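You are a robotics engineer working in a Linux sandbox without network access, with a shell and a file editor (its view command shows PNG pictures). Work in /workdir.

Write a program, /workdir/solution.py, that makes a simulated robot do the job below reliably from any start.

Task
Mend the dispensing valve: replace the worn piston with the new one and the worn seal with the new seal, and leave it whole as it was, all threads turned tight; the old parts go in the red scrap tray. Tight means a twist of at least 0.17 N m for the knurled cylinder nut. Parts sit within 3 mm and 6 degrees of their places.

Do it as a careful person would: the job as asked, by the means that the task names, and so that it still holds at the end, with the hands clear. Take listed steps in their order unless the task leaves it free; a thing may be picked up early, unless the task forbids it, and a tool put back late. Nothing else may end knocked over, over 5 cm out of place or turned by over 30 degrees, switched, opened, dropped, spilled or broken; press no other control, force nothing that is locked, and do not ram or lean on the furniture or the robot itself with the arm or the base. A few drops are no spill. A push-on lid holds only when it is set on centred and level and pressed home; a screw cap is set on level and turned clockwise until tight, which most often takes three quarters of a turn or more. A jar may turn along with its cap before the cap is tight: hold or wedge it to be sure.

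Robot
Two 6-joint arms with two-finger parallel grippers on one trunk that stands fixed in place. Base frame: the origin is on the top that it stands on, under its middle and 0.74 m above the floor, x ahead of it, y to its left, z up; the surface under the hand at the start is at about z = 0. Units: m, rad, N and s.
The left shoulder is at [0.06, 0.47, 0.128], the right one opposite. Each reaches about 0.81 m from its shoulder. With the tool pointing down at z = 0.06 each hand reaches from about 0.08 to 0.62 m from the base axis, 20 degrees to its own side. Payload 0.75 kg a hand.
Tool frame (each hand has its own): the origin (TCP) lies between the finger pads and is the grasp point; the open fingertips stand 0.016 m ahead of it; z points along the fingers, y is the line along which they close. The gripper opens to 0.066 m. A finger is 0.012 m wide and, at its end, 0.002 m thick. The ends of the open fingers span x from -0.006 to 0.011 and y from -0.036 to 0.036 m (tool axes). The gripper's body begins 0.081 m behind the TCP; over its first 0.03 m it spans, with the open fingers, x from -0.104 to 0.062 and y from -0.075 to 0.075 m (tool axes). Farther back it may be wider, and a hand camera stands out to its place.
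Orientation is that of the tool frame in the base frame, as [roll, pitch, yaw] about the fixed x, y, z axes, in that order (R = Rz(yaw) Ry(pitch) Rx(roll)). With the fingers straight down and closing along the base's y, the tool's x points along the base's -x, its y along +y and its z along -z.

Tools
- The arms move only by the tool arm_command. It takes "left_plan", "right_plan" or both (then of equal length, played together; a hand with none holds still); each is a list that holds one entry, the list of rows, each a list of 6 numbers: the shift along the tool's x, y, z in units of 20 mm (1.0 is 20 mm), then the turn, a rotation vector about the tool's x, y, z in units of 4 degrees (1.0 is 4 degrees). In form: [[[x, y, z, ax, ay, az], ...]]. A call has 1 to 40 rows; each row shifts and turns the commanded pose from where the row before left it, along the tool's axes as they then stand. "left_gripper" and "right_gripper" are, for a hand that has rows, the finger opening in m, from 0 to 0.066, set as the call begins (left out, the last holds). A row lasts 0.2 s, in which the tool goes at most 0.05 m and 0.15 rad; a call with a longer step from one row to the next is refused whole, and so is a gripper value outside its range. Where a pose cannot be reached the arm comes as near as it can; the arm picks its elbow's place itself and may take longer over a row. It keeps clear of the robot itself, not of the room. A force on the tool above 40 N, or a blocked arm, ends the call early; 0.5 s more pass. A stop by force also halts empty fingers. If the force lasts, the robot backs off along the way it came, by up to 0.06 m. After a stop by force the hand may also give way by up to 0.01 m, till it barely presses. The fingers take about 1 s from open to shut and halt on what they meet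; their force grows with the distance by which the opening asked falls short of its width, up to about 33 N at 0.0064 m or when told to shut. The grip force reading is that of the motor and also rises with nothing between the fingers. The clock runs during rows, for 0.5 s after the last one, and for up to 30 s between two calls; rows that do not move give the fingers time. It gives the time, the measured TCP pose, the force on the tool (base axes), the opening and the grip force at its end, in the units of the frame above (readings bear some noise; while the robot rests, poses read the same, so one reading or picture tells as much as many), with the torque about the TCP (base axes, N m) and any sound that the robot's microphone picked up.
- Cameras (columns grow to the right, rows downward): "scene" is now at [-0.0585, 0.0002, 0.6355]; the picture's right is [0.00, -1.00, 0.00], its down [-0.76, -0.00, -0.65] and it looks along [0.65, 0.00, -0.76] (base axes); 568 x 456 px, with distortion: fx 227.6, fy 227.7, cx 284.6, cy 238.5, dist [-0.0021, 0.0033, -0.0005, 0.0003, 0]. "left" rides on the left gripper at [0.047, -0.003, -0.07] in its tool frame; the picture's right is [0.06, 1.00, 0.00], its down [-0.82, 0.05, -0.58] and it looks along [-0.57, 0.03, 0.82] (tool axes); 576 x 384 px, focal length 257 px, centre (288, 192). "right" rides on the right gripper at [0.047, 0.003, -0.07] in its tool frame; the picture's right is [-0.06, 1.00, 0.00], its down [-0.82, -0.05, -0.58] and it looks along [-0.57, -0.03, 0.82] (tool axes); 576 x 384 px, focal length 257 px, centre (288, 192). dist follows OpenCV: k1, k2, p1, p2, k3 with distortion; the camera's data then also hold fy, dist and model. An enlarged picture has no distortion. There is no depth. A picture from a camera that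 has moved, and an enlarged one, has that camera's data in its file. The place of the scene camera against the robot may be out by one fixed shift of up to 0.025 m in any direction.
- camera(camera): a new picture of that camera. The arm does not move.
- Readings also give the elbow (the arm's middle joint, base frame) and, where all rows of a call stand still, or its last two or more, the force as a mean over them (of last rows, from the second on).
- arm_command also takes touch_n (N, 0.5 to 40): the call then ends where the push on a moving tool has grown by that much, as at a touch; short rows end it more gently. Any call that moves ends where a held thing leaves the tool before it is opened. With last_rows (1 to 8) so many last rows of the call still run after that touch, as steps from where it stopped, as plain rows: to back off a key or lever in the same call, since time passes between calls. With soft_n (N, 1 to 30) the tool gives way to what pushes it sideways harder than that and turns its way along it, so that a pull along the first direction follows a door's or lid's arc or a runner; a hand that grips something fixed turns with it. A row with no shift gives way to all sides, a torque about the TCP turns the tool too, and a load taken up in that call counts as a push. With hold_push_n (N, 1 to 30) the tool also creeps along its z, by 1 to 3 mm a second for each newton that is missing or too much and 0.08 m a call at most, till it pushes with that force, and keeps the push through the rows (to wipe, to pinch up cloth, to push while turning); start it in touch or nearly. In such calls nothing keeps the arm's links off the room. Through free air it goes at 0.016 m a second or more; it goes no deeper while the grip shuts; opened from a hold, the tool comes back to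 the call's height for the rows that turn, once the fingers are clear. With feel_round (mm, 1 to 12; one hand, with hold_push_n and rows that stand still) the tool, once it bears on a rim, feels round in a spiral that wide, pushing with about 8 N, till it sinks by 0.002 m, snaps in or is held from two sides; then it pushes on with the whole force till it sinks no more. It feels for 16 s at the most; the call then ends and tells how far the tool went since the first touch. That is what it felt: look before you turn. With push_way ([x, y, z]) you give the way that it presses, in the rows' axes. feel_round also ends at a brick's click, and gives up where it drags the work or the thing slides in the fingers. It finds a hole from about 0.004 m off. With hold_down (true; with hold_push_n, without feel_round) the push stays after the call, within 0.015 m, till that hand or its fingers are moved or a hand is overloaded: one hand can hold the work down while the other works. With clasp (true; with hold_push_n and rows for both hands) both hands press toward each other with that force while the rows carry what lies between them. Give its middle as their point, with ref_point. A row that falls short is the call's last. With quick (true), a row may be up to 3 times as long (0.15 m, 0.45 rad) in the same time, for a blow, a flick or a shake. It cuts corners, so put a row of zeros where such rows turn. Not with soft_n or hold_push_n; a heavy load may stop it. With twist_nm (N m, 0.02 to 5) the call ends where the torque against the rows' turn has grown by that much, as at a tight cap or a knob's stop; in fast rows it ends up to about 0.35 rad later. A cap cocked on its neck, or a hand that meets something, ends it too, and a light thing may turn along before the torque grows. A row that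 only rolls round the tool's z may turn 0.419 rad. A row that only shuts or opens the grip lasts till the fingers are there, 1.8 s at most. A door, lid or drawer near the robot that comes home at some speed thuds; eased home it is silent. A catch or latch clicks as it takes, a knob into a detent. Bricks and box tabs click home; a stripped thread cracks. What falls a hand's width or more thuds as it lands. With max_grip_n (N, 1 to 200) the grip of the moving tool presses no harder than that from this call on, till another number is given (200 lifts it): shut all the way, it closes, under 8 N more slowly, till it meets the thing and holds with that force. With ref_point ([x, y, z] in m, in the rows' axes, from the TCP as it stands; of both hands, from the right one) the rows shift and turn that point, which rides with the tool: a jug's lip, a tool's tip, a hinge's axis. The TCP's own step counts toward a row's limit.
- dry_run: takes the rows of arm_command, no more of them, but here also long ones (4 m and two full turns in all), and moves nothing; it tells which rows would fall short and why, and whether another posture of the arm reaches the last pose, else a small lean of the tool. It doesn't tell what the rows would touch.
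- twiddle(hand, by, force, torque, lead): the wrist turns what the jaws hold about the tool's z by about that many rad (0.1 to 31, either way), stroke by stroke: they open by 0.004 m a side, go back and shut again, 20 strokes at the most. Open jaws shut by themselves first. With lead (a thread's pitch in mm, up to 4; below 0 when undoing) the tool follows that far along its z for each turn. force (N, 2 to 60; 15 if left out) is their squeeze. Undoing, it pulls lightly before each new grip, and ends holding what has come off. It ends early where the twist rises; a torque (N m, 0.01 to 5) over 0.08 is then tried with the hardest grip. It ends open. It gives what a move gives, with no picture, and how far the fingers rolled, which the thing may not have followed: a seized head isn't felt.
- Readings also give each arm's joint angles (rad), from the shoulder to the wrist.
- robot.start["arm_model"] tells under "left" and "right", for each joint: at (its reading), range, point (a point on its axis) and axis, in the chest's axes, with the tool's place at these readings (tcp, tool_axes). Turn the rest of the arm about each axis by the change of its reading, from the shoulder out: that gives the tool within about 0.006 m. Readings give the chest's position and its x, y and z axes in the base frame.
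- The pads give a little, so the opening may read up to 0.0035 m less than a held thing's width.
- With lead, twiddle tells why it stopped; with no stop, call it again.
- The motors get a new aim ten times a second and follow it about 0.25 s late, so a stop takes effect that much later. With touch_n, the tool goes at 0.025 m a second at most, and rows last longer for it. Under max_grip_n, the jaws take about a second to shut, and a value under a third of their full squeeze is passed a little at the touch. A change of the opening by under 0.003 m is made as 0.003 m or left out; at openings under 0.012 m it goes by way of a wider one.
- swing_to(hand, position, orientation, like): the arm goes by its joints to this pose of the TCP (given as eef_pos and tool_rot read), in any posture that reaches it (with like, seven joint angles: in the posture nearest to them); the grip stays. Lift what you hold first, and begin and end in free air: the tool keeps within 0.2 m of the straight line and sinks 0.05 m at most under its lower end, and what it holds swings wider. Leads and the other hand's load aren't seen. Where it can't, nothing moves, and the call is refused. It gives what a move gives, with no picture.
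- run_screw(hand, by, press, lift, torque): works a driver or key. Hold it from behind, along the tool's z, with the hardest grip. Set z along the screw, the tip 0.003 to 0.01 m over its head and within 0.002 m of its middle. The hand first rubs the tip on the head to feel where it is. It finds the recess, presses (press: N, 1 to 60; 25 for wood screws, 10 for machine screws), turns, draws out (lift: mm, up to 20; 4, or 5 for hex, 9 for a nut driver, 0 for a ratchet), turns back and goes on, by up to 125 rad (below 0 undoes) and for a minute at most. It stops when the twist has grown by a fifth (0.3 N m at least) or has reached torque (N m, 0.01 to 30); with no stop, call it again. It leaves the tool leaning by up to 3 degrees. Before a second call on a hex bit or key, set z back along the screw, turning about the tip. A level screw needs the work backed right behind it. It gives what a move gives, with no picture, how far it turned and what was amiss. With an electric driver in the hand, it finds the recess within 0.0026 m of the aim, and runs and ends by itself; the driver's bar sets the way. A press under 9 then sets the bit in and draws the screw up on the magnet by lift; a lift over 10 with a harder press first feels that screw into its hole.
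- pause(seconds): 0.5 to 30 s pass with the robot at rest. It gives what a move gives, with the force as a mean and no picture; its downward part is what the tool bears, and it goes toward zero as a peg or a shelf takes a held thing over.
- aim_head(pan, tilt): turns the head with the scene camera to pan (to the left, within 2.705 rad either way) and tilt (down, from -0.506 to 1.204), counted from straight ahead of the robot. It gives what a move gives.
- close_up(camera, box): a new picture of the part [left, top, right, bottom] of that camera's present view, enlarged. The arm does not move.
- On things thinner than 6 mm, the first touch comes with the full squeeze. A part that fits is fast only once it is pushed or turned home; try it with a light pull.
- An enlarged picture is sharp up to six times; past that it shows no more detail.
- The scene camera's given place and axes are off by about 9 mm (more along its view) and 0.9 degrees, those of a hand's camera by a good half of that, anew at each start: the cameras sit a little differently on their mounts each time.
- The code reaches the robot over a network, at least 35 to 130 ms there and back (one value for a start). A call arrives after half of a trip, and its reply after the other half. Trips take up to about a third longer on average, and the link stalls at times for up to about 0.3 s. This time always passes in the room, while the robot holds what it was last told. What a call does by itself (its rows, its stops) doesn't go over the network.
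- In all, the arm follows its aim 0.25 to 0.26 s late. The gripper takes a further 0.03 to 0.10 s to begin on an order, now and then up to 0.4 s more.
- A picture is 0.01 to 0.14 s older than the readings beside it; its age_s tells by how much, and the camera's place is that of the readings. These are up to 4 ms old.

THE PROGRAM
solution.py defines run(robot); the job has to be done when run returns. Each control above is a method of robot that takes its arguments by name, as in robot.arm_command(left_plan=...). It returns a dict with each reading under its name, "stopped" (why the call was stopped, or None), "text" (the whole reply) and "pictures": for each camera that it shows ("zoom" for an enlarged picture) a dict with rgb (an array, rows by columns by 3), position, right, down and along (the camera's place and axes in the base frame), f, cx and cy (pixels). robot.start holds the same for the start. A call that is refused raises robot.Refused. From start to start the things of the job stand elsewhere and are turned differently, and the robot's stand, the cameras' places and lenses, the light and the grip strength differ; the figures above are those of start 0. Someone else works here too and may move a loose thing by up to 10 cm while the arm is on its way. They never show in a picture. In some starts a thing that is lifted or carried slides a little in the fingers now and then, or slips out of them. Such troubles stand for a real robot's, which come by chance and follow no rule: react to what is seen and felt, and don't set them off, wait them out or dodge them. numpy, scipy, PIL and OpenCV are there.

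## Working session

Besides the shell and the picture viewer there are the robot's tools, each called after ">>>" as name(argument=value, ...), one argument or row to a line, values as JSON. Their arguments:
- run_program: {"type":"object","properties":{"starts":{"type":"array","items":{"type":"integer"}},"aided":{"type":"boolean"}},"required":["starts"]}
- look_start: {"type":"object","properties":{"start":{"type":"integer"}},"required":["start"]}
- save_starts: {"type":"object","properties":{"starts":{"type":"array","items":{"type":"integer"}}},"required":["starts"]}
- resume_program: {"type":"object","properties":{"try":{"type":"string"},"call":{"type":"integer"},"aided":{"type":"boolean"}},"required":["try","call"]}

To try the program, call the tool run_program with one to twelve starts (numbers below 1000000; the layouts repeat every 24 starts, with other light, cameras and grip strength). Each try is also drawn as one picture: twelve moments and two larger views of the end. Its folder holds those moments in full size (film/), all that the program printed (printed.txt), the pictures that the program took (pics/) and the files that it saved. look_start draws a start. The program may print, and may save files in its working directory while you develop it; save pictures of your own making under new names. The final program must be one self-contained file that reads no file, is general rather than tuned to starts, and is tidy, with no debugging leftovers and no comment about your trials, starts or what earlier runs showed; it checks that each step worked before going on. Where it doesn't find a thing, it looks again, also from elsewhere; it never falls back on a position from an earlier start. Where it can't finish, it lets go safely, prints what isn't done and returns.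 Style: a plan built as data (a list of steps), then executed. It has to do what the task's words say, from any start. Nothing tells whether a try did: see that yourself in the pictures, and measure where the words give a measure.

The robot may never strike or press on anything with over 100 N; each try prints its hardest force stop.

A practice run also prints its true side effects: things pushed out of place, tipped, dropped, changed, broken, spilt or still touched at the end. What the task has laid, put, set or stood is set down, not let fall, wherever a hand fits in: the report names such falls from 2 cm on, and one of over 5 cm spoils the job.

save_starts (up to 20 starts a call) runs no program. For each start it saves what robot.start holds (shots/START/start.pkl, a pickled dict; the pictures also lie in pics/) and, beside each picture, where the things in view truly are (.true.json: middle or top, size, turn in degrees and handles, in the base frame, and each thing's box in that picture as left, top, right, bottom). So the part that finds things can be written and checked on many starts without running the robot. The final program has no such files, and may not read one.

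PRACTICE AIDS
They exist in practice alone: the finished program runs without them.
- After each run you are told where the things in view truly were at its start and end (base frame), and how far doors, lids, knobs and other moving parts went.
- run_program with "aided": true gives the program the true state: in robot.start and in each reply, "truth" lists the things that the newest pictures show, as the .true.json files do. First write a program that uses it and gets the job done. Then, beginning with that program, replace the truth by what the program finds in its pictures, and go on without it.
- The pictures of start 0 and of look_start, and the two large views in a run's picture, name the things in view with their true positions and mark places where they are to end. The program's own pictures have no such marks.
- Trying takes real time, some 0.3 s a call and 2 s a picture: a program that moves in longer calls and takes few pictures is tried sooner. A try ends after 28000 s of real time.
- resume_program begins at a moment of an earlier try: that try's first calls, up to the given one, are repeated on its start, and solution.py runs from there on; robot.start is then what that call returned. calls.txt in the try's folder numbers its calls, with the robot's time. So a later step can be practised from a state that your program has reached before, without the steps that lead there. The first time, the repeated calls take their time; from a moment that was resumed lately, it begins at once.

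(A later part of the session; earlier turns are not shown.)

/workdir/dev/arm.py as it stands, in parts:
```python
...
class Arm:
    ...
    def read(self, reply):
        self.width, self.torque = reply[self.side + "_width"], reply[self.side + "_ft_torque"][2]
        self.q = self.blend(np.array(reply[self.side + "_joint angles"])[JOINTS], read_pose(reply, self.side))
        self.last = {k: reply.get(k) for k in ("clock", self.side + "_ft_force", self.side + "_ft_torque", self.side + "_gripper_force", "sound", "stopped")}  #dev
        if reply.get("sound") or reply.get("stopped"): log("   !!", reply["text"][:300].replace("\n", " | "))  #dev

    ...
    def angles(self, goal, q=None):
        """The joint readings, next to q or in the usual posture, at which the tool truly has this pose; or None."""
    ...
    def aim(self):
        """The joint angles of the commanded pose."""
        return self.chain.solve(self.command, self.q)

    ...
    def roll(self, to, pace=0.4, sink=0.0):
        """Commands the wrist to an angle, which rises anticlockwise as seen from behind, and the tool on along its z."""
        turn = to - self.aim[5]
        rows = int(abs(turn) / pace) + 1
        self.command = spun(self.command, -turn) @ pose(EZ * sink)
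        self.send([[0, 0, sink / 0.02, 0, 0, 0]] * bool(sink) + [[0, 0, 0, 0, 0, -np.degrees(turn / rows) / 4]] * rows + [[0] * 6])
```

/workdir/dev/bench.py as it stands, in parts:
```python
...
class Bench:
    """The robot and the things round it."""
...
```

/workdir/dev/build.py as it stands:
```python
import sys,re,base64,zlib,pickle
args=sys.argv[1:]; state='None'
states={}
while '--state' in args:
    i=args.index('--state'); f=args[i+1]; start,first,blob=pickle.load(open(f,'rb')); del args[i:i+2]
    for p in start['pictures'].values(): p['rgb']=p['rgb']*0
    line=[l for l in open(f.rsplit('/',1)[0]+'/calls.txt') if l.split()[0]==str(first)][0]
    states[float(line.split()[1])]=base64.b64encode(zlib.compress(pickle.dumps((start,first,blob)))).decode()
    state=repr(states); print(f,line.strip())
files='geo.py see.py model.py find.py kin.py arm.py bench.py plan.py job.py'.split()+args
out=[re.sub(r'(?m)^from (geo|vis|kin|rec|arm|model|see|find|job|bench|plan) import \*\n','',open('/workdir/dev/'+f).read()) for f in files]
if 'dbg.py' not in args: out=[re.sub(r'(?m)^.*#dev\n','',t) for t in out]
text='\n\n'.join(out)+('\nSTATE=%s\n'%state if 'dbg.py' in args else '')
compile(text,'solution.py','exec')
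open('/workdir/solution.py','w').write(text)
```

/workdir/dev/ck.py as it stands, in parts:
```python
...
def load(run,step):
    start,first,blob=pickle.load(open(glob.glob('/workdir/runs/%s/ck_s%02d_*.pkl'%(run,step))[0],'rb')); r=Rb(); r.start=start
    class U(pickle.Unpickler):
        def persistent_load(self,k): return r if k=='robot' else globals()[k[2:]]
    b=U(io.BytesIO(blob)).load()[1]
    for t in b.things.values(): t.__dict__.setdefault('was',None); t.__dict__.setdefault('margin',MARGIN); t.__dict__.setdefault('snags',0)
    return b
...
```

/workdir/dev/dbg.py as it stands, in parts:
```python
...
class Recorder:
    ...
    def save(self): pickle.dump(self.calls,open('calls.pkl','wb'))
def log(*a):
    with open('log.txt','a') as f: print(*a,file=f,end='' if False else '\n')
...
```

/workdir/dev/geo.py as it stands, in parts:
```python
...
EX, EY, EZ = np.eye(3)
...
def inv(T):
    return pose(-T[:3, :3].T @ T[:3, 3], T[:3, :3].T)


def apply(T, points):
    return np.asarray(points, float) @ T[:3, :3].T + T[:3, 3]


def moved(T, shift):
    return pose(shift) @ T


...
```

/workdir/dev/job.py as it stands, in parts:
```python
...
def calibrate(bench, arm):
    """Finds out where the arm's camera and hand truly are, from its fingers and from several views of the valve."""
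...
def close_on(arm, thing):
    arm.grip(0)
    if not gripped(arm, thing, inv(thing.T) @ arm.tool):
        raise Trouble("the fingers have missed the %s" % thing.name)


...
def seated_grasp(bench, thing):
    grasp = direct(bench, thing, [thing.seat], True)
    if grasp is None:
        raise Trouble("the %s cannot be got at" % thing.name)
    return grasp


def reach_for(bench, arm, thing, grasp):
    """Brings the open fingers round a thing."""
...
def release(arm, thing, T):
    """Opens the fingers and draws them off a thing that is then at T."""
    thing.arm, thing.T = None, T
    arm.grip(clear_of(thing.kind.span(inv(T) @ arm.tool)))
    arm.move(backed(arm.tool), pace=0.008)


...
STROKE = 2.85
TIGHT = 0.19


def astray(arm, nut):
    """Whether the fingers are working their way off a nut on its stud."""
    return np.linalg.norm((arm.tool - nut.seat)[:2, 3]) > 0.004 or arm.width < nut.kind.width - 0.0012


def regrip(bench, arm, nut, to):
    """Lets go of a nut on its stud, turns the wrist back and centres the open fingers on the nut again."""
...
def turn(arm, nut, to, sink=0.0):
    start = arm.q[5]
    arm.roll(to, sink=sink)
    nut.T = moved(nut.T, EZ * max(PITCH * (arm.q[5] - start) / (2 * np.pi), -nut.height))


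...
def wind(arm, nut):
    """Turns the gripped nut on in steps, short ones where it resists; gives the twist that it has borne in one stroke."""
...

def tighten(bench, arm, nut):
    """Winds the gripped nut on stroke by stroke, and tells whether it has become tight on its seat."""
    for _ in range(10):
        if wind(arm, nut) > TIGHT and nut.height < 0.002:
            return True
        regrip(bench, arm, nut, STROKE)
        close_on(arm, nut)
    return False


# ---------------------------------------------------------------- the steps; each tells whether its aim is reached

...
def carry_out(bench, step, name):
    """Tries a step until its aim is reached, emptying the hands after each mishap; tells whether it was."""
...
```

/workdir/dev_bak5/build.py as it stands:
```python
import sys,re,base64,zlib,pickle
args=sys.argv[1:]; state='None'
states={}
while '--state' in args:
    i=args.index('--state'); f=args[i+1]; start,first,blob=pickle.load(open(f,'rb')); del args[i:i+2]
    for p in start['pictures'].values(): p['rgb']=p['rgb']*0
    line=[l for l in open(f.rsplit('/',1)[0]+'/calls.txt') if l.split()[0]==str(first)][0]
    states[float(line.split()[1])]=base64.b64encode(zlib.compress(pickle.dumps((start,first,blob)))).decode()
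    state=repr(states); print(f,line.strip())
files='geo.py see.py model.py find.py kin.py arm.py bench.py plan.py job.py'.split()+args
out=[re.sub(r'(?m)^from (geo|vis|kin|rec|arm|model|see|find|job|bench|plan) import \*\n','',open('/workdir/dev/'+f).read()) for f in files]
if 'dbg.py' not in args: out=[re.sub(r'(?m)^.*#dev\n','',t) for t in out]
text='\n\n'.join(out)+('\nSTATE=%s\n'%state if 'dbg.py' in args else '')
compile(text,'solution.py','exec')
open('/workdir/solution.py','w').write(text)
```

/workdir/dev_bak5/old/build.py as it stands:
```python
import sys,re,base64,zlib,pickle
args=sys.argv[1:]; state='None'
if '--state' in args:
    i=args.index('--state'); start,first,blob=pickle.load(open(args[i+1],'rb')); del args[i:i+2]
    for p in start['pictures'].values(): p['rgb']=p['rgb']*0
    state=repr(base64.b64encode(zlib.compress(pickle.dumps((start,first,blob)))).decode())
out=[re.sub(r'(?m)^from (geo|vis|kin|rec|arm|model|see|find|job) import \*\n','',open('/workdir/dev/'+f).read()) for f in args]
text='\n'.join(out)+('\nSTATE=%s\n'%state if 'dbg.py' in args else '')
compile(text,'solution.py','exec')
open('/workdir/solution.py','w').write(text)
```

>>> resume_program(
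  try="045_start145",
  call=673,
)

```text
start 145: the program ran to its end; ended at 1348 s after 160 calls; force stops 0; side effects: none; picture: runs/049_start145/film.png
truly, at the start (base frame, m): new seal middle [0.459, 0.02, 0.011], turned -155.0 degrees; new piston middle [0.177, -0.088, 0.029], turned 90.0 degrees; blue air cylinder middle [0.3, 0.05, 0.098], turned -90.0 degrees; knurled cylinder nut middle [0.3, 0.079, 0.131], turned -90.0 degrees; knurled cylinder nut middle [0.3, 0.021, 0.131], turned -90.0 degrees; scrap top [0.3, 0.315, 0.004], turned -90.0 degrees; red scrap tray middle [0.3, 0.315, 0.014], turned -90.0 degrees; piston holder middle [0.4, -0.085, 0.019], turned -90.0 degrees; blue valve coil middle [0.252, -0.323, 0.016], turned -90.0 degrees; black valve coil middle [0.344, -0.323, 0.016], turned -90.0 degrees; valve leaflet middle [0.606, 0.124, 0.133], turned -91.0 degrees; black valve coil middle [0.252, -0.385, 0.016], turned -90.0 degrees; knurled coil nut middle [0.435, -0.35, 0.007], turned -90.0 degrees; blue valve coil middle [0.344, -0.385, 0.016], turned -90.0 degrees
truly, at the end (base frame, m): blue air cylinder middle [0.3, 0.05, 0.098], turned -90.0 degrees; knurled cylinder nut middle [0.3, 0.079, 0.131], turned 118.0 degrees; knurled cylinder nut middle [0.3, 0.021, 0.131], turned 73.0 degrees; worn piston middle [0.3, 0.303, 0.017], turned 47.0 degrees; worn seal middle [0.341, 0.315, 0.015], turned 0.0 degrees; scrap top [0.301, 0.314, 0.004], turned -90.0 degrees; piston holder middle [0.4, -0.085, 0.019], turned -90.0 degrees; black valve coil middle [0.252, -0.385, 0.016], turned -90.0 degrees; blue valve coil middle [0.344, -0.385, 0.016], turned -90.0 degrees; valve leaflet middle [0.606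, 0.124, 0.133], turned -91.0 degrees; manifold bar middle [0.272, -0.6, 0.035], turned -90.0 degrees; red scrap tray middle [0.301, 0.314, 0.014], turned -90.0 degrees; blue valve coil middle [0.252, -0.323, 0.016], turned -90.0 degrees; knurled coil nut middle [0.435, -0.466, 0.007], turned -90.0 degrees; black valve coil middle [0.344, -0.323, 0.016], turned -90.0 degrees; knurled coil nut middle [0.435, -0.408, 0.007], turned -90.0 degrees
left nut peak 0.22, best three 0.21, free 0.07, grip 29
right nut peak 0.26, best three 0.25, free 0.06, grip 30
```

```bash
cd /workdir; cat > dev/gfit.py <<'E'
import re,sys,numpy as np
for run in sys.argv[1:]:
    t=open('/workdir/runs/%s/log.txt'%run).read()
    for m in re.finditer(r'(?m)^(left nut|right nut) \n( \[\[.*?\]\])',t,re.S):
        a=np.array([float(x) for x in re.findall(r'-?\d+\.\d*',m.group(2))]).reshape(3,-1)
        q=a[0]-a[0,0]; y=a[1]; k0=int(np.argmax(np.convolve(y,[1,1,1],'same')[:25])); free=np.mean(y[-25:])
        best=min((np.sum((y[k0:]-free-s*np.maximum(e-q[k0:],0))**2),s,e) for s in np.arange(.7,1.5,.02) for e in np.arange(0,.6,.005))
        _,s,e=best
        print(run,m.group(1),'k0',k0,'free %.3f'%free,'slope %.2f'%s,'to seat %.1f deg'%np.degrees(e),'peak above free %.3f'%(s*(e-q[k0])), np.round(y[:14],2))
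E
python3 dev/gfit.py 047_start144 048_start152 049_start145
```

```text
047_start144 left nut k0 2 free 0.053 slope 1.22 to seat 11.2 deg peak above free 0.214 [0.18 0.29 0.26 0.25 0.22 0.23 0.15 0.19 0.16 0.13 0.12 0.1  0.06 0.03]
047_start144 right nut k0 1 free 0.058 slope 0.98 to seat 10.6 deg peak above free 0.172 [0.21 0.23 0.21 0.21 0.19 0.13 0.15 0.15 0.13 0.09 0.08 0.07 0.05 0.03]
048_start152 left nut k0 2 free 0.050 slope 0.74 to seat 11.2 deg peak above free 0.122 [0.11 0.18 0.16 0.18 0.14 0.17 0.1  0.08 0.1  0.13 0.09 0.03 0.05 0.03]
048_start152 right nut k0 1 free 0.048 slope 0.70 to seat 10.0 deg peak above free 0.116 [0.24 0.15 0.2  0.1  0.12 0.11 0.11 0.07 0.08 0.1  0.07 0.04 0.06 0.03]
049_start145 left nut k0 1 free 0.054 slope 1.26 to seat 9.2 deg peak above free 0.189 [ 0.23  0.24  0.23  0.23  0.18  0.18  0.1   0.16  0.08  0.09  0.07 -0.
  0.09 -0.  ]
049_start145 right nut k0 3 free 0.093 slope 0.70 to seat 18.0 deg peak above free 0.193 [0.25 0.23 0.3  0.26 0.24 0.28 0.24 0.25 0.21 0.21 0.2  0.23 0.18 0.17]
```

```bash
cd /workdir/dev; python3 - <<'E'
import json
d=json.load(open('/workdir/shots/152/pics/000_scene.true.json'))
print(type(d)); 
L=d if isinstance(d,list) else d.get('things',d)
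print([x for x in L if 'cylinder nut' in str(x)][:1])
E
grep -n "truth" ../runs/024_start8/solution.py | head; grep -n "def seat_places" -A8 plan.py; grep -n "def direct" -B1 -A22 plan.py; grep -n "NUT" model.py; grep -n "def grasp" -A10 model.py
```

```text
<class 'dict'>
[{'name': 'knurled cylinder nut', 'centre': [0.25, 0.129, 0.131], 'size': [0.021, 0.021, 0.014], 'yaw': -90.0, 'tilt': 0, 'foot_top_z': [0.124, 0.138], 'box': [320, 250, 332, 263]}]
8:        t=robot.camera(camera='left').get('truth')
104:def seat_places(bench, thing):
105-    return thing.kind.alike(thing.seat) if thing.kind.round else [thing.seat]
106-
107-
108-def picks(arm, thing, T, grasps, cloud, askew=0.15):
109-    """For each of some grasps by which the arm can take a thing that is at T: (cost, grasp, the pose spun to suit)."""
110-    found = [(grasp, stance(arm, thing, thing.kind.alike(T), grasp, cloud, askew)) for grasp in grasps]
111-    return sorted([(cost, grasp, T) for grasp, (cost, T) in found if cost < np.inf], key=first)
112-
113-
114:def direct(bench, thing, places, on_valve):
115-    """The best grasp by which the left arm can take a thing to one of some places, or None."""
116-    arm, kind, cloud, best = bench.left, thing.kind, bench.cloud(thing), (np.inf, None)
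117-    for cost, grasp, T in picks(arm, thing, thing.T, kind.grasps(kind.lean if on_valve else np.pi), cloud):
118-        if cost < best[0]:
119-            own = inv(thing.T) @ T @ grasp
120-            best = min(best, (cost + stance(arm, thing, places, grasp if kind.round else own, cloud)[0], own), key=first)
121-    return best[1]
122-
123-
124-def next_cost(bench, thing, T, cloud):
125-    """What it will cost the left arm to take a thing from T and hold it upright; more if that needs a further move."""
126-    ways = picks(bench.left, thing, T, thing.kind.grasps(max(angle(T[:3, 2], EZ), thing.kind.lean)), cloud)
127-    leans = [(cost, angle(grasp[:3, 2], -EZ)) for cost, grasp, _ in ways]
128-    return min([cost + lean ** 2 + 2 * (lean > thing.kind.lean + 0.01) for cost, lean in leans], default=np.inf)
129-
130-
131-def relay(bench, thing, anyhow=False):
132-    """A move by either arm to a place on the mat from which the thing is easier to fit: (arm, grasp, places), or None."""
133-    kind, cloud, tilt = thing.kind, bench.cloud(thing), angle(thing.T[:3, 2], EZ)
134-    grasps, askew = (kind.grasps() + kind.end_grasps(), 0.5) if anyhow else (kind.grasps(), 0.15)
135-    ways = [(cost + 0.2 * (arm is bench.right), arm, grasp, T) for arm in bench.arms if arm.calibrated
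136-            for cost, grasp, T in picks(arm, thing, thing.T, grasps, cloud, askew)]
148:NUT = Kind(nut_shape(), GREY, 8, 11, width=20.6, grip=8, pad=0, **SQUAT)
117:    def grasp(self, lean):
118-        """The tool's pose in the thing's own frame; the fingers close along its x."""
119-        grip = self.grip if abs(lean) < 2.2 else min(self.grip, self.height - 0.009)
120-        return pose(EZ * grip, down(-np.pi / 2) @ rot(EY * lean)) @ pose(-self.pad)
121-
122:    def grasps(self, most=np.pi):
123-        """The grasps across its width that lean by so much at the most."""
124-        return [self.grasp(lean) for lean in np.radians(np.arange(-165, 181, 15)) if abs(lean) < most + 0.01]
125-
126-    def end_grasps(self):
127-        """The grasps by its two ends, if it is short enough."""
128-        turns = [rot(EZ * flip) for flip in (0, np.pi) if self.squat]
129-        return [pose(EZ * self.height / 2, rot(EX * np.pi / 2) @ R) @ pose(-self.pad) for R in turns]
130-
131-    def span(self, grasp):
132-        return self.height if abs(grasp[2, 1]) > 0.7 else self.width
```

```bash
cd /workdir/dev; cat > mkexp.py <<'E'
import pickle,base64,zlib,sys,cv2,numpy as np
st=pickle.load(open('/workdir/shots/%s/start.pkl'%sys.argv[1],'rb'))
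st={k:v for k,v in st.items() if k!='truth'}
st['pictures']={k:dict({a:p[a] for a in p.keys()},rgb=cv2.imencode('.jpg',np.asarray(p['rgb']))[1].tobytes()) for k,p in st['pictures'].items()}
open('exp.py','w').write('START=%r\n'%base64.b64encode(zlib.compress(pickle.dumps(st))).decode()+'''
def begin(robot):
    st=pickle.loads(zlib.decompress(base64.b64decode(START))); now=robot.start
    for p in st['pictures'].values(): p['rgb']=cv2.imdecode(np.frombuffer(p['rgb'],np.uint8),1)
    st={**st,**{k:v for k,v in now.items() if k not in ('pictures','arm_model')}}
    return Recorder(robot,st)
def true_yaw(bench,nut):
    t=bench.robot.camera(camera='left').get('truth'); t=t.get('things') if isinstance(t,dict) else t
    p=apply(inv(bench.left.base),nut.seat[:3,3])
    c=[x for x in t or [] if x['name']=='knurled cylinder nut' and np.linalg.norm(np.array(x['centre'])[:2]-p[:2])<0.028]
    return c[0]['yaw'] if c else np.nan
'''+open(sys.argv[2]).read())
E
cat > x1.py <<'E'
def undo(bench,arm,nut,steps=16):
    rows=[]
    for k in range(steps):
        arm.roll(arm.aim[5]+(0.02 if k<12 else 0.06))
        rows.append((arm.q[5],-arm.torque,true_yaw(bench,nut) if k%2 else np.nan))
    log(' undo\n',np.array(rows).T)
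def state(bench,arm,nut,tag):
    log(' ##',tag,'yaw',true_yaw(bench,nut),'q6 %.2f tz %.2f w %.4f g %.0f off %.1f'%(arm.q[5],arm.torque,arm.width,arm.last['left_gripper_force'],np.linalg.norm((arm.tool-nut.seat)[:2,3])*1000))
def again(bench,arm,nut,to=STROKE):
    regrip(bench,arm,nut,to); close_on(arm,nut)
def test(bench,nut):
    arm=bench.left
    reach_for(bench,arm,nut,seated_grasp(bench,nut)); close_on(arm,nut); state(bench,arm,nut,'factory')
    undo(bench,arm,nut)
    for variant,(pace,by) in (('wind',(0,0)),('fast',(0.4,0.79)),('mid',(0.15,0.74)),('long',(0.4,1.59))):
        again(bench,arm,nut); wind(arm,nut); state(bench,arm,nut,'wind')
        for k in range(3):
            again(bench,arm,nut); state(bench,arm,nut,' regripped')
            if pace: arm.roll(arm.aim[5]-by,pace)
            else: wind(arm,nut)
            state(bench,arm,nut,variant)
        again(bench,arm,nut,0); state(bench,arm,nut,' regripped'); undo(bench,arm,nut)
    release(arm,nut,nut.T)
    return True
def run(robot):
    robot=begin(robot); bench=Bench(robot)
    for name in ('new seal','new piston'): del bench.things[name]
    try:
        carry_out(bench,survey,None); calibrate(bench,bench.left)
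        for name in ('left nut',): test(bench,bench.things[name])
    except Exception: print(traceback.format_exc()[-400:])
    robot.save()
E
python3 mkexp.py 152 x1.py; python3 build.py dbg.py exp.py
```

```text
(no output)
```

>>> resume_program(
  try="045_start152",
  call=2,
  aided=true,
)

```text
start 152: the program ran to its end; ended at 306 s after 325 calls; force stops 0; side effects: none; picture: runs/050_start152/film.png
truly, at the start (base frame, m): new seal middle [0.268, -0.01, 0.011], turned -147.0 degrees; new piston middle [0.205, -0.001, 0.029], turned -176.0 degrees; blue air cylinder middle [0.25, 0.1, 0.098], turned -90.0 degrees; knurled cylinder nut middle [0.25, 0.129, 0.131], turned -90.0 degrees; knurled cylinder nut middle [0.25, 0.071, 0.131], turned -90.0 degrees; scrap top [0.25, 0.365, 0.004], turned -90.0 degrees; red scrap tray middle [0.25, 0.365, 0.014], turned -90.0 degrees; manifold bar middle [0.222, -0.55, 0.035], turned -90.0 degrees; valve leaflet middle [0.53, 0.159, 0.133], turned -80.0 degrees; knurled coil nut middle [0.385, -0.416, 0.007], turned -90.0 degrees; blue valve coil middle [0.293, -0.335, 0.016], turned -90.0 degrees; knurled coil nut middle [0.385, -0.358, 0.007], turned -90.0 degrees; black valve coil middle [0.201, -0.335, 0.016], turned -90.0 degrees; valve island leaflet middle [0.559, -0.55, 0.133], turned -90.0 degrees; black valve coil middle [0.293, -0.273, 0.016], turned -90.0 degrees; knurled coil nut middle [0.385, -0.3, 0.007], turned -90.0 degrees
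truly, at the end (base frame, m): new seal middle [0.268, -0.01, 0.011], turned -147.0 degrees; new piston middle [0.205, -0.001, 0.029], turned -176.0 degrees; blue air cylinder middle [0.25, 0.1, 0.098], turned -90.0 degrees; knurled cylinder nut middle [0.25, 0.129, 0.131], turned -91.0 degrees; knurled cylinder nut middle [0.25, 0.071, 0.131], turned -90.0 degrees; scrap top [0.25, 0.365, 0.004], turned -90.0 degrees; piston holder middle [0.35, -0.035, 0.019], turned -90.0 degrees; red scrap tray middle [0.25, 0.365, 0.014], turned -90.0 degrees; valve leaflet middle [0.53, 0.159, 0.133], turned -80.0 degrees; manifold bar middle [0.222, -0.55, 0.035], turned -90.0 degrees; knurled coil nut middle [0.385, -0.416, 0.007], turned -90.0 degrees; blue valve coil middle [0.293, -0.335, 0.016], turned -90.0 degrees; knurled coil nut middle [0.385, -0.358, 0.007], turned -90.0 degrees; black valve coil middle [0.201, -0.335, 0.016], turned -90.0 degrees; valve island leaflet middle [0.559, -0.55, 0.133], turned -90.0 degrees; black valve coil middle [0.293, -0.273, 0.016], turned -90.0 degrees
])
    ~~~~~~~~~^^^^^^^^^^^^^^^^^^^^^^^^^^^^^^^^^^^^^^^^^^^^^^^^^^^^^^^^^^^^^^^^^^^^^^^^^^^^^^^^^^^^^^^^^^^^^^^^^^^^^^^^^^^^^^^^^^
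  File "solution.py", line 878, in send
    raise Trouble("the %s arm was stopped: %s" % (self.side, reply["stopped"]))
<run_path>.Trouble: the left arm was stopped: stopped in row 5 (left hand): the held thing left the tool; the commanded pose is now the measured one
```

```bash
cd /workdir; grep -v "move t\|travel\|look\|measure\|\[d0\|seek\|valve?\|mount\|amiss" runs/050_start152/log.txt | cut -c1-220
```

```text
     guess tilt 1 weight 1.00 share 0.93 n 126 colour 0.80 judged 1.00 [  0.69 263.53  13.92]
     guess tilt 0 weight 1.00 share 0.85 n 183 colour 0.85 judged 1.00 [  99.76 -134.95   18.85]
     guess tilt 0 weight 1.00 share 0.85 n 183 colour 0.85 judged 1.00 [  99.76 -134.94   18.85]
     guess tilt 0 weight 1.00 share 0.85 n 183 colour 0.85 judged 1.00 [  99.76 -134.95   18.85]
     guess tilt 0 weight 1.00 share 0.85 n 183 colour 0.85 judged 1.00 [  99.76 -134.95   18.85]
     guess tilt 0 weight 1.00 share 0.85 n 183 colour 0.85 judged 1.00 [  99.76 -134.95   18.85]
     guess tilt 0 weight 1.00 share 0.85 n 183 colour 0.85 judged 1.00 [  99.76 -134.95   18.85]
     guess tilt 0 weight 1.00 share 0.85 n 183 colour 0.85 judged 1.00 [  99.76 -134.95   18.85]
     guess tilt 0 weight 1.00 share 0.85 n 183 colour 0.85 judged 1.00 [  99.76 -134.95   18.85]
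     guess tilt 0 weight 1.00 share 0.85 n 183 colour 0.86 judged 1.00 [  99.76 -134.93   18.86]
     guess tilt 0 weight 1.00 share 0.85 n 183 colour 0.85 judged 1.00 [  99.76 -134.93   18.86]
     guess tilt 0 weight 1.00 share 0.16 n 183 colour 0.80 judged 1.00 [  95.46 -140.5    19.  ]
     guess tilt 0 weight 1.00 share 0.16 n 183 colour 0.80 judged 1.00 [  95.43 -140.54   19.  ]
 ## factory yaw -90.0 q6 0.01 tz 0.02 w 0.0204 g 23 off 0.2
 undo
 [[  0.02   0.03   0.06   0.08   0.1    0.11   0.13   0.16   0.18   0.2    0.22   0.24   0.3    0.36   0.42   0.49]
 [  0.16   0.2    0.18   0.24   0.28   0.26   0.26   0.21   0.22   0.21   0.21   0.2    0.17   0.2    0.12   0.05]
 [   nan -90.      nan -90.      nan -89.      nan -89.      nan -89.      nan -89.      nan -89.      nan -89.  ]]
   wound to q6 2.42 h 0.1 w 0.0207 g 23 off 1.3 7 [0.   0.   0.   0.   0.   0.14 0.11 0.17 0.18 0.21 0.2  0.2 ] max 0.21
 ## wind yaw -89.0 q6 2.42 tz 0.28 w 0.0207 g 23 off 1.3
 ##  regripped yaw -89.0 q6 2.84 tz -0.03 w 0.0210 g 23 off 0.2
   wound to q6 2.42 h 0.1 w 0.0207 g 23 off 1.1 7 [0.   0.   0.   0.   0.   0.12 0.11 0.17 0.18 0.22 0.17 0.18] max 0.22
 ## wind yaw -90.0 q6 2.42 tz 0.24 w 0.0207 g 23 off 1.1
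 ##  regripped yaw -90.0 q6 2.85 tz -0.02 w 0.0210 g 24 off 0.3
   wound to q6 2.10 h 0.0 w 0.0202 g 23 off 4.7 11 [0.   0.09 0.17 0.17 0.15 0.06 0.11 0.07 0.15 0.15 0.14 0.18] max 0.18
 ## wind yaw -90.0 q6 2.10 tz 0.25 w 0.0202 g 23 off 4.7
 ##  regripped yaw -90.0 q6 2.85 tz 0.01 w 0.0210 g 24 off 0.9
   wound to q6 2.14 h 0.0 w 0.0202 g 23 off 4.4 14 [0.11 0.11 0.21 0.19 0.21 0.18 0.05 0.12 0.08 0.12 0.17 0.15] max 0.21
 ## wind yaw -91.0 q6 2.14 tz 0.22 w 0.0202 g 23 off 4.4
 ##  regripped yaw -91.0 q6 0.01 tz 0.02 w 0.0204 g 23 off 0.2
 undo
 [[  0.01   0.03   0.05   0.07   0.09   0.11   0.13   0.15   0.17   0.19   0.21   0.23   0.29   0.36   0.42   0.48]
 [  0.2    0.26   0.28   0.28   0.27   0.32   0.23   0.25   0.25   0.23   0.21   0.21   0.17   0.14   0.11   0.11]
 [   nan -91.      nan -91.      nan -90.      nan -90.      nan -90.      nan -90.      nan -90.      nan -90.  ]]
   wound to q6 2.18 h 0.1 w 0.0202 g 23 off 4.1 13 [0.15 0.14 0.21 0.24 0.26 0.15 0.19 0.1  0.11 0.15 0.19 0.14] max 0.26
 ## wind yaw -90.0 q6 2.18 tz 0.18 w 0.0202 g 23 off 4.1
 ##  regripped yaw -90.0 q6 2.85 tz 0.02 w 0.0210 g 23 off 0.6
 ## fast yaw -90.0 q6 2.08 tz 0.15 w 0.0199 g 23 off 4.8
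 ##  regripped yaw -90.0 q6 2.85 tz 0.00 w 0.0210 g 23 off 0.4
 ## fast yaw -90.0 q6 2.06 tz 0.02 w 0.0199 g 23 off 5.0
 ##  regripped yaw -90.0 q6 2.86 tz -0.03 w 0.0210 g 23 off 0.2
 ## fast yaw -91.0 q6 2.08 tz 0.14 w 0.0204 g 23 off 3.1
 ##  regripped yaw -91.0 q6 0.00 tz 0.01 w 0.0207 g 23 off 0.6
 undo
 [[  0.01   0.03   0.05   0.07   0.08   0.11   0.13   0.15   0.17   0.19   0.21   0.23   0.3    0.35   0.41   0.48]
 [  0.2    0.2    0.28   0.24   0.27   0.26   0.19   0.25   0.24   0.2    0.21   0.17   0.2    0.14   0.09   0.11]
 [   nan -90.      nan -90.      nan -90.      nan -90.      nan -90.      nan -89.      nan -89.      nan -89.  ]]
   wound to q6 2.47 h 0.2 w 0.0207 g 23 off 0.6 6 [0.   0.   0.   0.   0.   0.   0.12 0.18 0.21 0.25 0.24 0.25] max 0.25
 ## wind yaw -90.0 q6 2.47 tz 0.30 w 0.0207 g 23 off 0.6
 ##  regripped yaw -90.0 q6 2.85 tz 0.01 w 0.0210 g 23 off 0.3
 ## mid yaw -90.0 q6 2.12 tz 0.23 w 0.0202 g 23 off 4.7
 ##  regripped yaw -90.0 q6 2.85 tz 0.00 w 0.0210 g 24 off 0.2
 ## mid yaw -90.0 q6 2.12 tz 0.14 w 0.0204 g 23 off 3.5
 ##  regripped yaw -90.0 q6 2.85 tz 0.01 w 0.0210 g 23 off 0.4
 ## mid yaw -90.0 q6 2.13 tz 0.31 w 0.0202 g 23 off 4.6
 ##  regripped yaw -90.0 q6 0.01 tz -0.05 w 0.0204 g 23 off 0.9
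 undo
 [[  0.02   0.04   0.05   0.07   0.09   0.11   0.13   0.15   0.18   0.2    0.21   0.24   0.3    0.37   0.43   0.49]
 [  0.17   0.21   0.23   0.27   0.3    0.3    0.27   0.29   0.24   0.23   0.22   0.19   0.13   0.07   0.07  -0.01]
 [   nan -90.      nan -90.      nan -89.      nan -88.      nan -85.      nan -83.      nan -76.      nan -69.  ]]
   wound to q6 1.91 h 0.0 w 0.0207 g 23 off 1.5 12 [0.04 0.11 0.1  0.06 0.05 0.04 0.22 0.2  0.24 0.16 0.25 0.19] max 0.25
 ## wind yaw -88.0 q6 1.91 tz 0.23 w 0.0207 g 23 off 1.5
 ##  regripped yaw -88.0 q6 2.86 tz 0.00 w 0.0210 g 23 off 0.2
 ## long yaw -91.0 q6 1.29 tz 0.26 w 0.0168 g 23 off 10.3
 ##  regripped yaw -91.0 q6 2.87 tz -0.06 w 0.0210 g 23 off 0.7
   !! clock: 305.6 | left_eef_pos: [0.2348, 0.13, 0.1427] | left_tool_rot: [3.112, -0.076, -2.896] | left_ft_force: [1.9, -1.0, 1.0] | left_ft_torque: [-0.01, 0.07, -0.02] | left_width: 0.0 | left_gripper_force: 18.2 | l
```

```bash
cd /workdir/dev
python3 - <<'E'
s=open('job.py').read()
a=s.index('def tighten(bench'); b=s.index('# ---------------------------------------------------------------- the steps')
new='''def nip(arm, nut):
    """Turns the gripped nut on its seat in short steps, past the spot where the knurl bites best; gives the twist borne."""
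    twists = np.zeros(3)
    while len(twists) < 16 and twists[-2:].min() < 0.32 and not astray(arm, nut):
        turn(arm, nut, arm.aim[5] - 0.045)
        twists = np.r_[twists, arm.twist]
    log("   nipped h %.1f off %.1f" % (nut.height * 1000, np.linalg.norm((arm.tool - nut.seat)[:2, 3]) * 1000), twists[3:])  #dev
    return np.sort(twists)[-3:].mean()


def tighten(bench, arm, nut):
    """Winds the gripped nut down and nips it up with fresh grips; tells whether it has become tight on its seat."""
    twists = [wind(arm, nut)]
    for stroke in range(12):
        snug = max(twists) > TIGHT
        regrip(bench, arm, nut, STROKE - 0.175 * (stroke % 3))
        close_on(arm, nut)
        twists.append(nip(arm, nut) if snug else wind(arm, nut))
        if max(twists[:-3], default=0) > TIGHT and max(twists[-3:]) > TIGHT:
            return nut.height < 0.0035
    return False


'''
open('job.py','w').write(s[:a]+new+s[b:])
E
cat > x2.py <<'E'
def loosen(bench,arm,nut):
    y0=true_yaw(bench,nut)
    for k in range(12):
        regrip(bench,arm,nut,0.175*(k%3)); close_on(arm,nut); rows=[]
        for j in range(16):
            if astray(arm,nut): break
            arm.roll(arm.aim[5]+0.04); rows.append((-arm.torque,true_yaw(bench,nut)))
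        if true_yaw(bench,nut)-y0>22:
            log(' loose after',k+1,'\n',np.array(rows).T); return
_nip,_wind=nip,wind
B=[]
def nip(arm,nut):
    r=_nip(arm,nut); log(' ## nip %.2f'%r,'yaw',true_yaw(B[0],nut)); return r
def wind(arm,nut):
    r=_wind(arm,nut); log(' ## wind %.2f'%r,'yaw',true_yaw(B[0],nut)); return r
def test(bench,nut):
    arm=bench.left; log('==',nut.name)
    reach_for(bench,arm,nut,seated_grasp(bench,nut)); close_on(arm,nut)
    for k in range(3):
        loosen(bench,arm,nut)
        arm.roll(arm.aim[5]+0.4+0.5*k); nut.T=moved(nut.seat,EZ*0.0003)
        regrip(bench,arm,nut,STROKE); close_on(arm,nut)
        log(' ## tight',tighten(bench,arm,nut))
    release(arm,nut,nut.T)
def run(robot):
    robot=begin(robot); bench=Bench(robot); B.append(bench)
    for name in ('new seal','new piston'): del bench.things[name]
    try:
        carry_out(bench,survey,None); calibrate(bench,bench.left)
        for name in ('left nut','right nut'): test(bench,bench.things[name])
    except Exception: print(traceback.format_exc()[-400:])
    robot.save()
E
python3 mkexp.py 152 x2.py; python3 build.py dbg.py exp.py
```

```text
(no output)
```

>>> resume_program(
  try="045_start152",
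  call=2,
  aided=true,
)

```text
start 152: the program ran to its end; ended at 709 s after 818 calls; force stops 0; side effects: none; picture: runs/051_start152/film.png
truly, at the start (base frame, m): new seal middle [0.268, -0.01, 0.011], turned -147.0 degrees; new piston middle [0.205, -0.001, 0.029], turned -176.0 degrees; blue air cylinder middle [0.25, 0.1, 0.098], turned -90.0 degrees; knurled cylinder nut middle [0.25, 0.129, 0.131], turned -90.0 degrees; knurled cylinder nut middle [0.25, 0.071, 0.131], turned -90.0 degrees; scrap top [0.25, 0.365, 0.004], turned -90.0 degrees; red scrap tray middle [0.25, 0.365, 0.014], turned -90.0 degrees; manifold bar middle [0.222, -0.55, 0.035], turned -90.0 degrees; valve leaflet middle [0.53, 0.159, 0.133], turned -80.0 degrees; knurled coil nut middle [0.385, -0.416, 0.007], turned -90.0 degrees; blue valve coil middle [0.293, -0.335, 0.016], turned -90.0 degrees; knurled coil nut middle [0.385, -0.358, 0.007], turned -90.0 degrees; black valve coil middle [0.201, -0.335, 0.016], turned -90.0 degrees; valve island leaflet middle [0.559, -0.55, 0.133], turned -90.0 degrees; black valve coil middle [0.293, -0.273, 0.016], turned -90.0 degrees; knurled coil nut middle [0.385, -0.3, 0.007], turned -90.0 degrees
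truly, at the end (base frame, m): new seal middle [0.268, -0.01, 0.011], turned -147.0 degrees; new piston middle [0.205, -0.001, 0.029], turned -176.0 degrees; blue air cylinder middle [0.25, 0.1, 0.098], turned -90.0 degrees; knurled cylinder nut middle [0.25, 0.129, 0.131], turned -90.0 degrees; knurled cylinder nut middle [0.25, 0.071, 0.131], turned -89.0 degrees; scrap top [0.25, 0.365, 0.004], turned -90.0 degrees; piston holder middle [0.35, -0.035, 0.019], turned -90.0 degrees; valve leaflet middle [0.53, 0.159, 0.133], turned -80.0 degrees; manifold bar middle [0.222, -0.55, 0.035], turned -90.0 degrees; knurled coil nut middle [0.385, -0.416, 0.007], turned -90.0 degrees; blue valve coil middle [0.293, -0.335, 0.016], turned -90.0 degrees; red scrap tray middle [0.25, 0.365, 0.014], turned -90.0 degrees; knurled coil nut middle [0.385, -0.358, 0.007], turned -90.0 degrees; black valve coil middle [0.201, -0.335, 0.016], turned -90.0 degrees; valve island leaflet middle [0.559, -0.55, 0.133], turned -90.0 degrees; black valve coil middle [0.293, -0.273, 0.016], turned -90.0 degrees
```

```bash
cd /workdir; R=$(ls -d runs/05*_start152 | tail -1); echo $R; grep -v "move t\|travel\|look\|measure\|\[d[0-9]\|seek\|valve?\|mount\|amiss\|guess" $R/log.txt | sed 's/  */ /g' | cut -c1-170
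```

```text
runs/051_start152
== left nut
 loose after 1 
 [[ 0.25 0.31 0.3 0.28 0.19 0.18 0.1 0.07 0.08 0.06 0.07 0.06 0.08 0.08 0.07 0.09]
 [-90. -90. -88. -86. -83. -81. -79. -76. -73. -71. -69. -66. -64. -62. -59. -57. ]]
 wound to q6 1.50 h 0.0 w 0.0207 g 24 off 1.2 14 [-0.01 0.07 0.13 0.06 0.07 0.13 0.15 0.18 0.18 0.22 0.19 0.18] max 0.22
 ## wind 0.20 yaw -86.0
 nipped h 0.0 off 3.1 [ 0.08 -0.01 0.06 0.13 0.14 0.19 0.23 0.16 0.22 0.16 0.02 0.06 0.06]
 ## nip 0.21 yaw -88.0
 nipped h 0.0 off 4.1 [0.13 0.15 0.2 0.13 0.16 0.18 0.04 0.07 0.08 0.17 0.18]
 ## nip 0.19 yaw -88.0
 nipped h 0.0 off 2.2 [0.16 0.13 0.12 0.1 0.05 0.07 0.08 0.13 0.12 0.17 0.16 0.18 0.19]
 ## nip 0.18 yaw -89.0
 ## tight True
 loose after 1 
 [[ 0.17 0.24 0.28 0.24 0.25 0.16 0.13 0.06 0.07 -0.01 0.02 0.03 0.01 0.06 0.07 0.01]
 [-89. -89. -89. -87. -84. -82. -80. -77. -75. -72. -70. -68. -65. -63. -61. -58. ]]
 wound to q6 0.87 h 0.0 w 0.0207 g 24 off 2.5 18 [0.17 0.13 0.11 0.1 0.05 0.02 0.05 0.25 0.25 0.25 0.24 0.25] max 0.25
 ## wind 0.25 yaw -87.0
 nipped h 0.0 off 2.9 [ 0.06 -0. 0.14 0.13 0.18 0.2 0.24 0.23 0.23 0.21 0.07 0.11 0.12]
 ## nip 0.23 yaw -88.0
 nipped h 0.0 off 4.1 [0.14 0.14 0.18 0.22 0.16 0.17 0.09 0.09 0.08 0.15 0.16 0.23]
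 ## nip 0.21 yaw -89.0
 nipped h 0.0 off 1.1 [0.22 0.14 0.1 0.1 0.12 0.09 0.07 0.03 0.16 0.2 0.29 0.24 0.21]
 ## nip 0.25 yaw -90.0
 ## tight True
 loose after 1 
 [[ 0.19 0.3 0.3 0.24 0.19 0.18 0.08 0.06 0.07 0.09 0.07 0.04 0.05 0.01 0.02 0.06]
 [-90. -90. -88. -86. -83. -81. -78. -75. -73. -71. -68. -66. -64. -61. -59. -57. ]]
 wound to q6 0.35 h 0.0 w 0.0207 g 23 off 2.6 23 [0.1 0.12 0.09 0.1 0.05 0.03 0.05 0.26 0.18 0.28 0.27 0.24] max 0.28
 ## wind 0.27 yaw -88.0
 nipped h 0.0 off 2.9 [0.06 0.05 0.02 0.09 0.14 0.18 0.23 0.23 0.2 0.2 0.1 0.07 0.1 ]
 ## nip 0.22 yaw -90.0
 nipped h 0.0 off 4.0 [0.11 0.12 0.19 0.2 0.16 0.19 0.05 0.03 0.1 0.14 0.17 0.19]
 ## nip 0.20 yaw -90.0
 nipped h 0.0 off 1.1 [0.19 0.15 0.15 0.11 0.06 0.05 0.01 0.12 0.09 0.12 0.2 0.2 0.19]
 ## nip 0.20 yaw -91.0
 ## tight True
== right nut
 loose after 3 
 [[ 0.12 0.06 0.05 0.04 -0. 0.06 0.02 0.09 0.07 -0. 0.01 0.02 0.05 0.03 0.06 0.03]
 [-80. -77. -75. -72. -70. -68. -66. -63. -61. -59. -56. -54. -52. -49. -47. -45. ]]
 wound to q6 1.63 h 0.1 w 0.0207 g 23 off 1.0 11 [0. 0.05 0.05 0.06 0.04 0.09 0.14 0.18 0.21 0.18 0.22 0.27] max 0.27
 ## wind 0.23 yaw -86.0
 nipped h 0.0 off 4.3 [0.11 0.17 0.17 0.2 0.19 0.2 0.2 0.14 0.12 0.15 0.13 0.2 0.17]
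 ## nip 0.20 yaw -87.0
 nipped h 0.0 off 4.4 [0.21 0.2 0.2 0.19 0.03 0.09 0.11 0.14 0.19 0.15]
 ## nip 0.20 yaw -88.0
 nipped h 0.1 off 2.1 [0.14 0.11 0.09 0.07 0.01 0.09 0.14 0.18 0.23 0.16 0.2 0.12 0.07]
 ## nip 0.20 yaw -88.0
 ## tight True
 loose after 1 
 [[ 0.06 0.16 0.24 0.26 0.26 0.19 0.22 0.13 0.11 0.04 0.05 0.05 -0. 0.05 0.07 0.05]
 [-88. -88. -88. -88. -87. -85. -82. -80. -78. -75. -73. -70. -68. -66. -63. -61. ]]
 wound to q6 1.02 h 0.0 w 0.0207 g 23 off 3.1 18 [0.14 0.1 0.03 0.06 0.1 0.12 0.15 0.16 0.2 0.21 0.19 0.18] max 0.21
 ## wind 0.20 yaw -85.0
 nipped h 0.0 off 4.0 [0.11 0.15 0.15 0.19 0.19 0.16 0.04 0.1 0.11 0.14 0.15]
 ## nip 0.18 yaw -86.0
 nipped h 0.0 off 2.2 [0.21 0.2 0.18 0.17 0.04 0.09 0.12 0.15 0.08 0.08 0.13 0.13 0.15]
 ## nip 0.20 yaw -88.0
 nipped h 0.0 off 2.3 [0.15 0.12 0.11 0.06 0.09 0.09 0.18 0.22 0.22 0.19 0.19 0.16 0.05]
 ## nip 0.21 yaw -88.0
 ## tight True
 loose after 1 
 [[ 0.07 0.13 0.2 0.2 0.26 0.26 0.19 0.14 0.09 0.04 0.02 0.02 0.05 0.04 0.04 0.07]
 [-88. -88. -88. -88. -88. -86. -84. -81. -79. -76. -74. -71. -69. -67. -64. -62. ]]
 wound to q6 0.85 h 0.0 w 0.0202 g 24 off 4.1 14 [-0. -0.01 0. 0.03 0.02 0.04 0.16 0.2 0.23 0.08 0.13 0.14] max 0.23
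 ## wind 0.20 yaw -85.0
 nipped h 0.0 off 4.3 [0.11 0.15 0.17 0.17 0.18 0.18 0.07 0.05 0.11 0.12 0.19 0.17]
 ## nip 0.18 yaw -86.0
 nipped h 0.0 off 1.9 [0.21 0.2 0.22 0.19 0.11 0.1 0.13 0.17 0.18 0.08 0.11 0.1 0.15]
 ## nip 0.21 yaw -88.0
 nipped h 0.0 off 2.0 [ 0.12 0.1 0.1 0.06 -0.01 0.07 0.12 0.18 0.2 0.24 0.2 0.23 0.09]
 ## nip 0.23 yaw -89.0
 ## tight True
```

```bash
cd /workdir/dev
python3 - <<'E'
s=open('job.py').read()
a=s.index('def tighten(bench'); b=s.index('# ---------------------------------------------------------------- the steps')
new='''def tighten(bench, arm, nut):
    """Winds the gripped nut down and nips it up with three fresh grips; tells whether it has become tight on its seat."""
    twists = [0, 0, 0, wind(arm, nut)]
    for stroke in range(14):
        regrip(bench, arm, nut, STROKE - 0.175 * (stroke % 3))
        close_on(arm, nut)
        twists.append(nip(arm, nut) if twists[-1] > SNUG else wind(arm, nut))
        if min(twists[-4:]) > SNUG and max(twists[-3:]) > TIGHT:
            return nut.height < 0.0035
    return False


'''
s=s[:a]+new+s[b:]
s=s.replace("TIGHT = 0.19\n","SNUG = 0.15\nTIGHT = 0.19\n").replace("twists[-2:].min() < 0.32","twists[-2:].min() < 0.3")
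open('job.py','w').write(s)
E
cd ..; for s in 146 150; do echo $s; grep swing runs/045_start$s/calls.txt | tr '\n' ';'; echo; ls runs/045_start$s/film | tr '\n' ' '; echo; awk '$4=="close_up"{printf "%d@%d ",$1,$2}' runs/045_start$s/calls.txt | cut -c1-1500; echo; done
```

```text
146
1 1.1 s swing_to;13 10.3 s swing_to;542 958.2 s swing_to;
00_0s.png 01_36s.png 02_85s.png 03_124s.png 04_177s.png 05_280s.png 06_402s.png 07_631s.png 08_740s.png 09_867s.png 10_1068s.png 11_1234s.png 
6@5 7@5 8@5 9@6 10@6 11@8 15@12 17@13 20@19 23@23 26@27 34@42 36@44 40@53 45@62 46@63 47@63 51@68 61@84 67@95 72@106 78@118 83@129 88@139 95@153 101@165 103@173 107@180 108@181 109@181 113@188 124@205 134@222 139@233 144@243 149@254 156@269 161@279 167@291 169@300 173@308 174@308 175@308 179@315 185@326 187@331 191@339 192@339 193@339 197@347 204@358 206@363 210@371 211@371 212@372 213@372 214@372 218@381 224@393 227@402 231@410 232@411 233@411 234@411 238@422 243@430 246@437 250@444 251@445 254@454 256@456 262@467 266@475 279@498 289@517 290@517 293@535 295@539 299@546 301@553 305@561 306@563 309@571 311@575 314@579 318@590 332@633 333@633 336@641 338@644 342@651 346@658 357@679 358@679 361@685 363@688 367@695 371@702 385@737 386@737 389@744 391@747 397@757 401@764 415@785 421@798 426@809 431@820 437@832 468@866 499@900 516@918 517@919 520@925 522@928 527@936 531@943 548@967 567@990 598@1024 629@1058 661@1094 695@1131 727@1167 758@1201 784@1229 

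150
1 1.4 s swing_to;3 4.7 s swing_to;364 733.4 s swing_to;
00_0s.png 01_21s.png 02_76s.png 03_116s.png 04_176s.png 05_260s.png 06_419s.png 07_584s.png 08_729s.png 09_853s.png 10_1051s.png 11_1187s.png 
8@10 9@10 10@10 11@11 12@12 13@13 14@15 15@17 16@18 17@19 18@19 19@20 22@23 24@24 27@29 33@41 35@43 39@52 44@61 45@61 46@62 47@62 48@62 49@63 51@69 59@82 60@82 61@82 65@88 78@109 84@121 89@131 94@142 102@158 107@169 113@181 120@195 122@204 126@212 127@212 128@212 132@220 144@239 150@251 156@264 162@276 167@287 172@297 178@310 184@322 187@333 191@341 192@341 193@341 197@348 203@359 205@364 209@372 210@372 211@372 215@379 222@390 224@396 228@404 229@404 230@405 231@405 232@405 236@413 242@426 245@435 249@443 250@445 251@445 252@445 256@455 262@466 265@472 269@480 270@480 273@487 275@490 278@494 282@502 292@525 304@553 305@553 308@584 310@588 314@595 316@601 320@609 321@611 324@620 326@624 330@631 334@643 351@691 368@738 369@738 372@746 374@749 377@754 381@762 393@780 394@780 397@786 399@789 403@796 407@802 421@843 422@843 425@849 427@852 431@858 435@866 447@884 454@899 460@912 465@922 470@933 475@944 507@980 532@1007 536@1013 545@1024 546@1024 549@1032 551@1034 556@1043 560@1051 569@1067 576@1082 582@1094 587@1105 592@1116 598@1128 630@1164 646@1182 
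```

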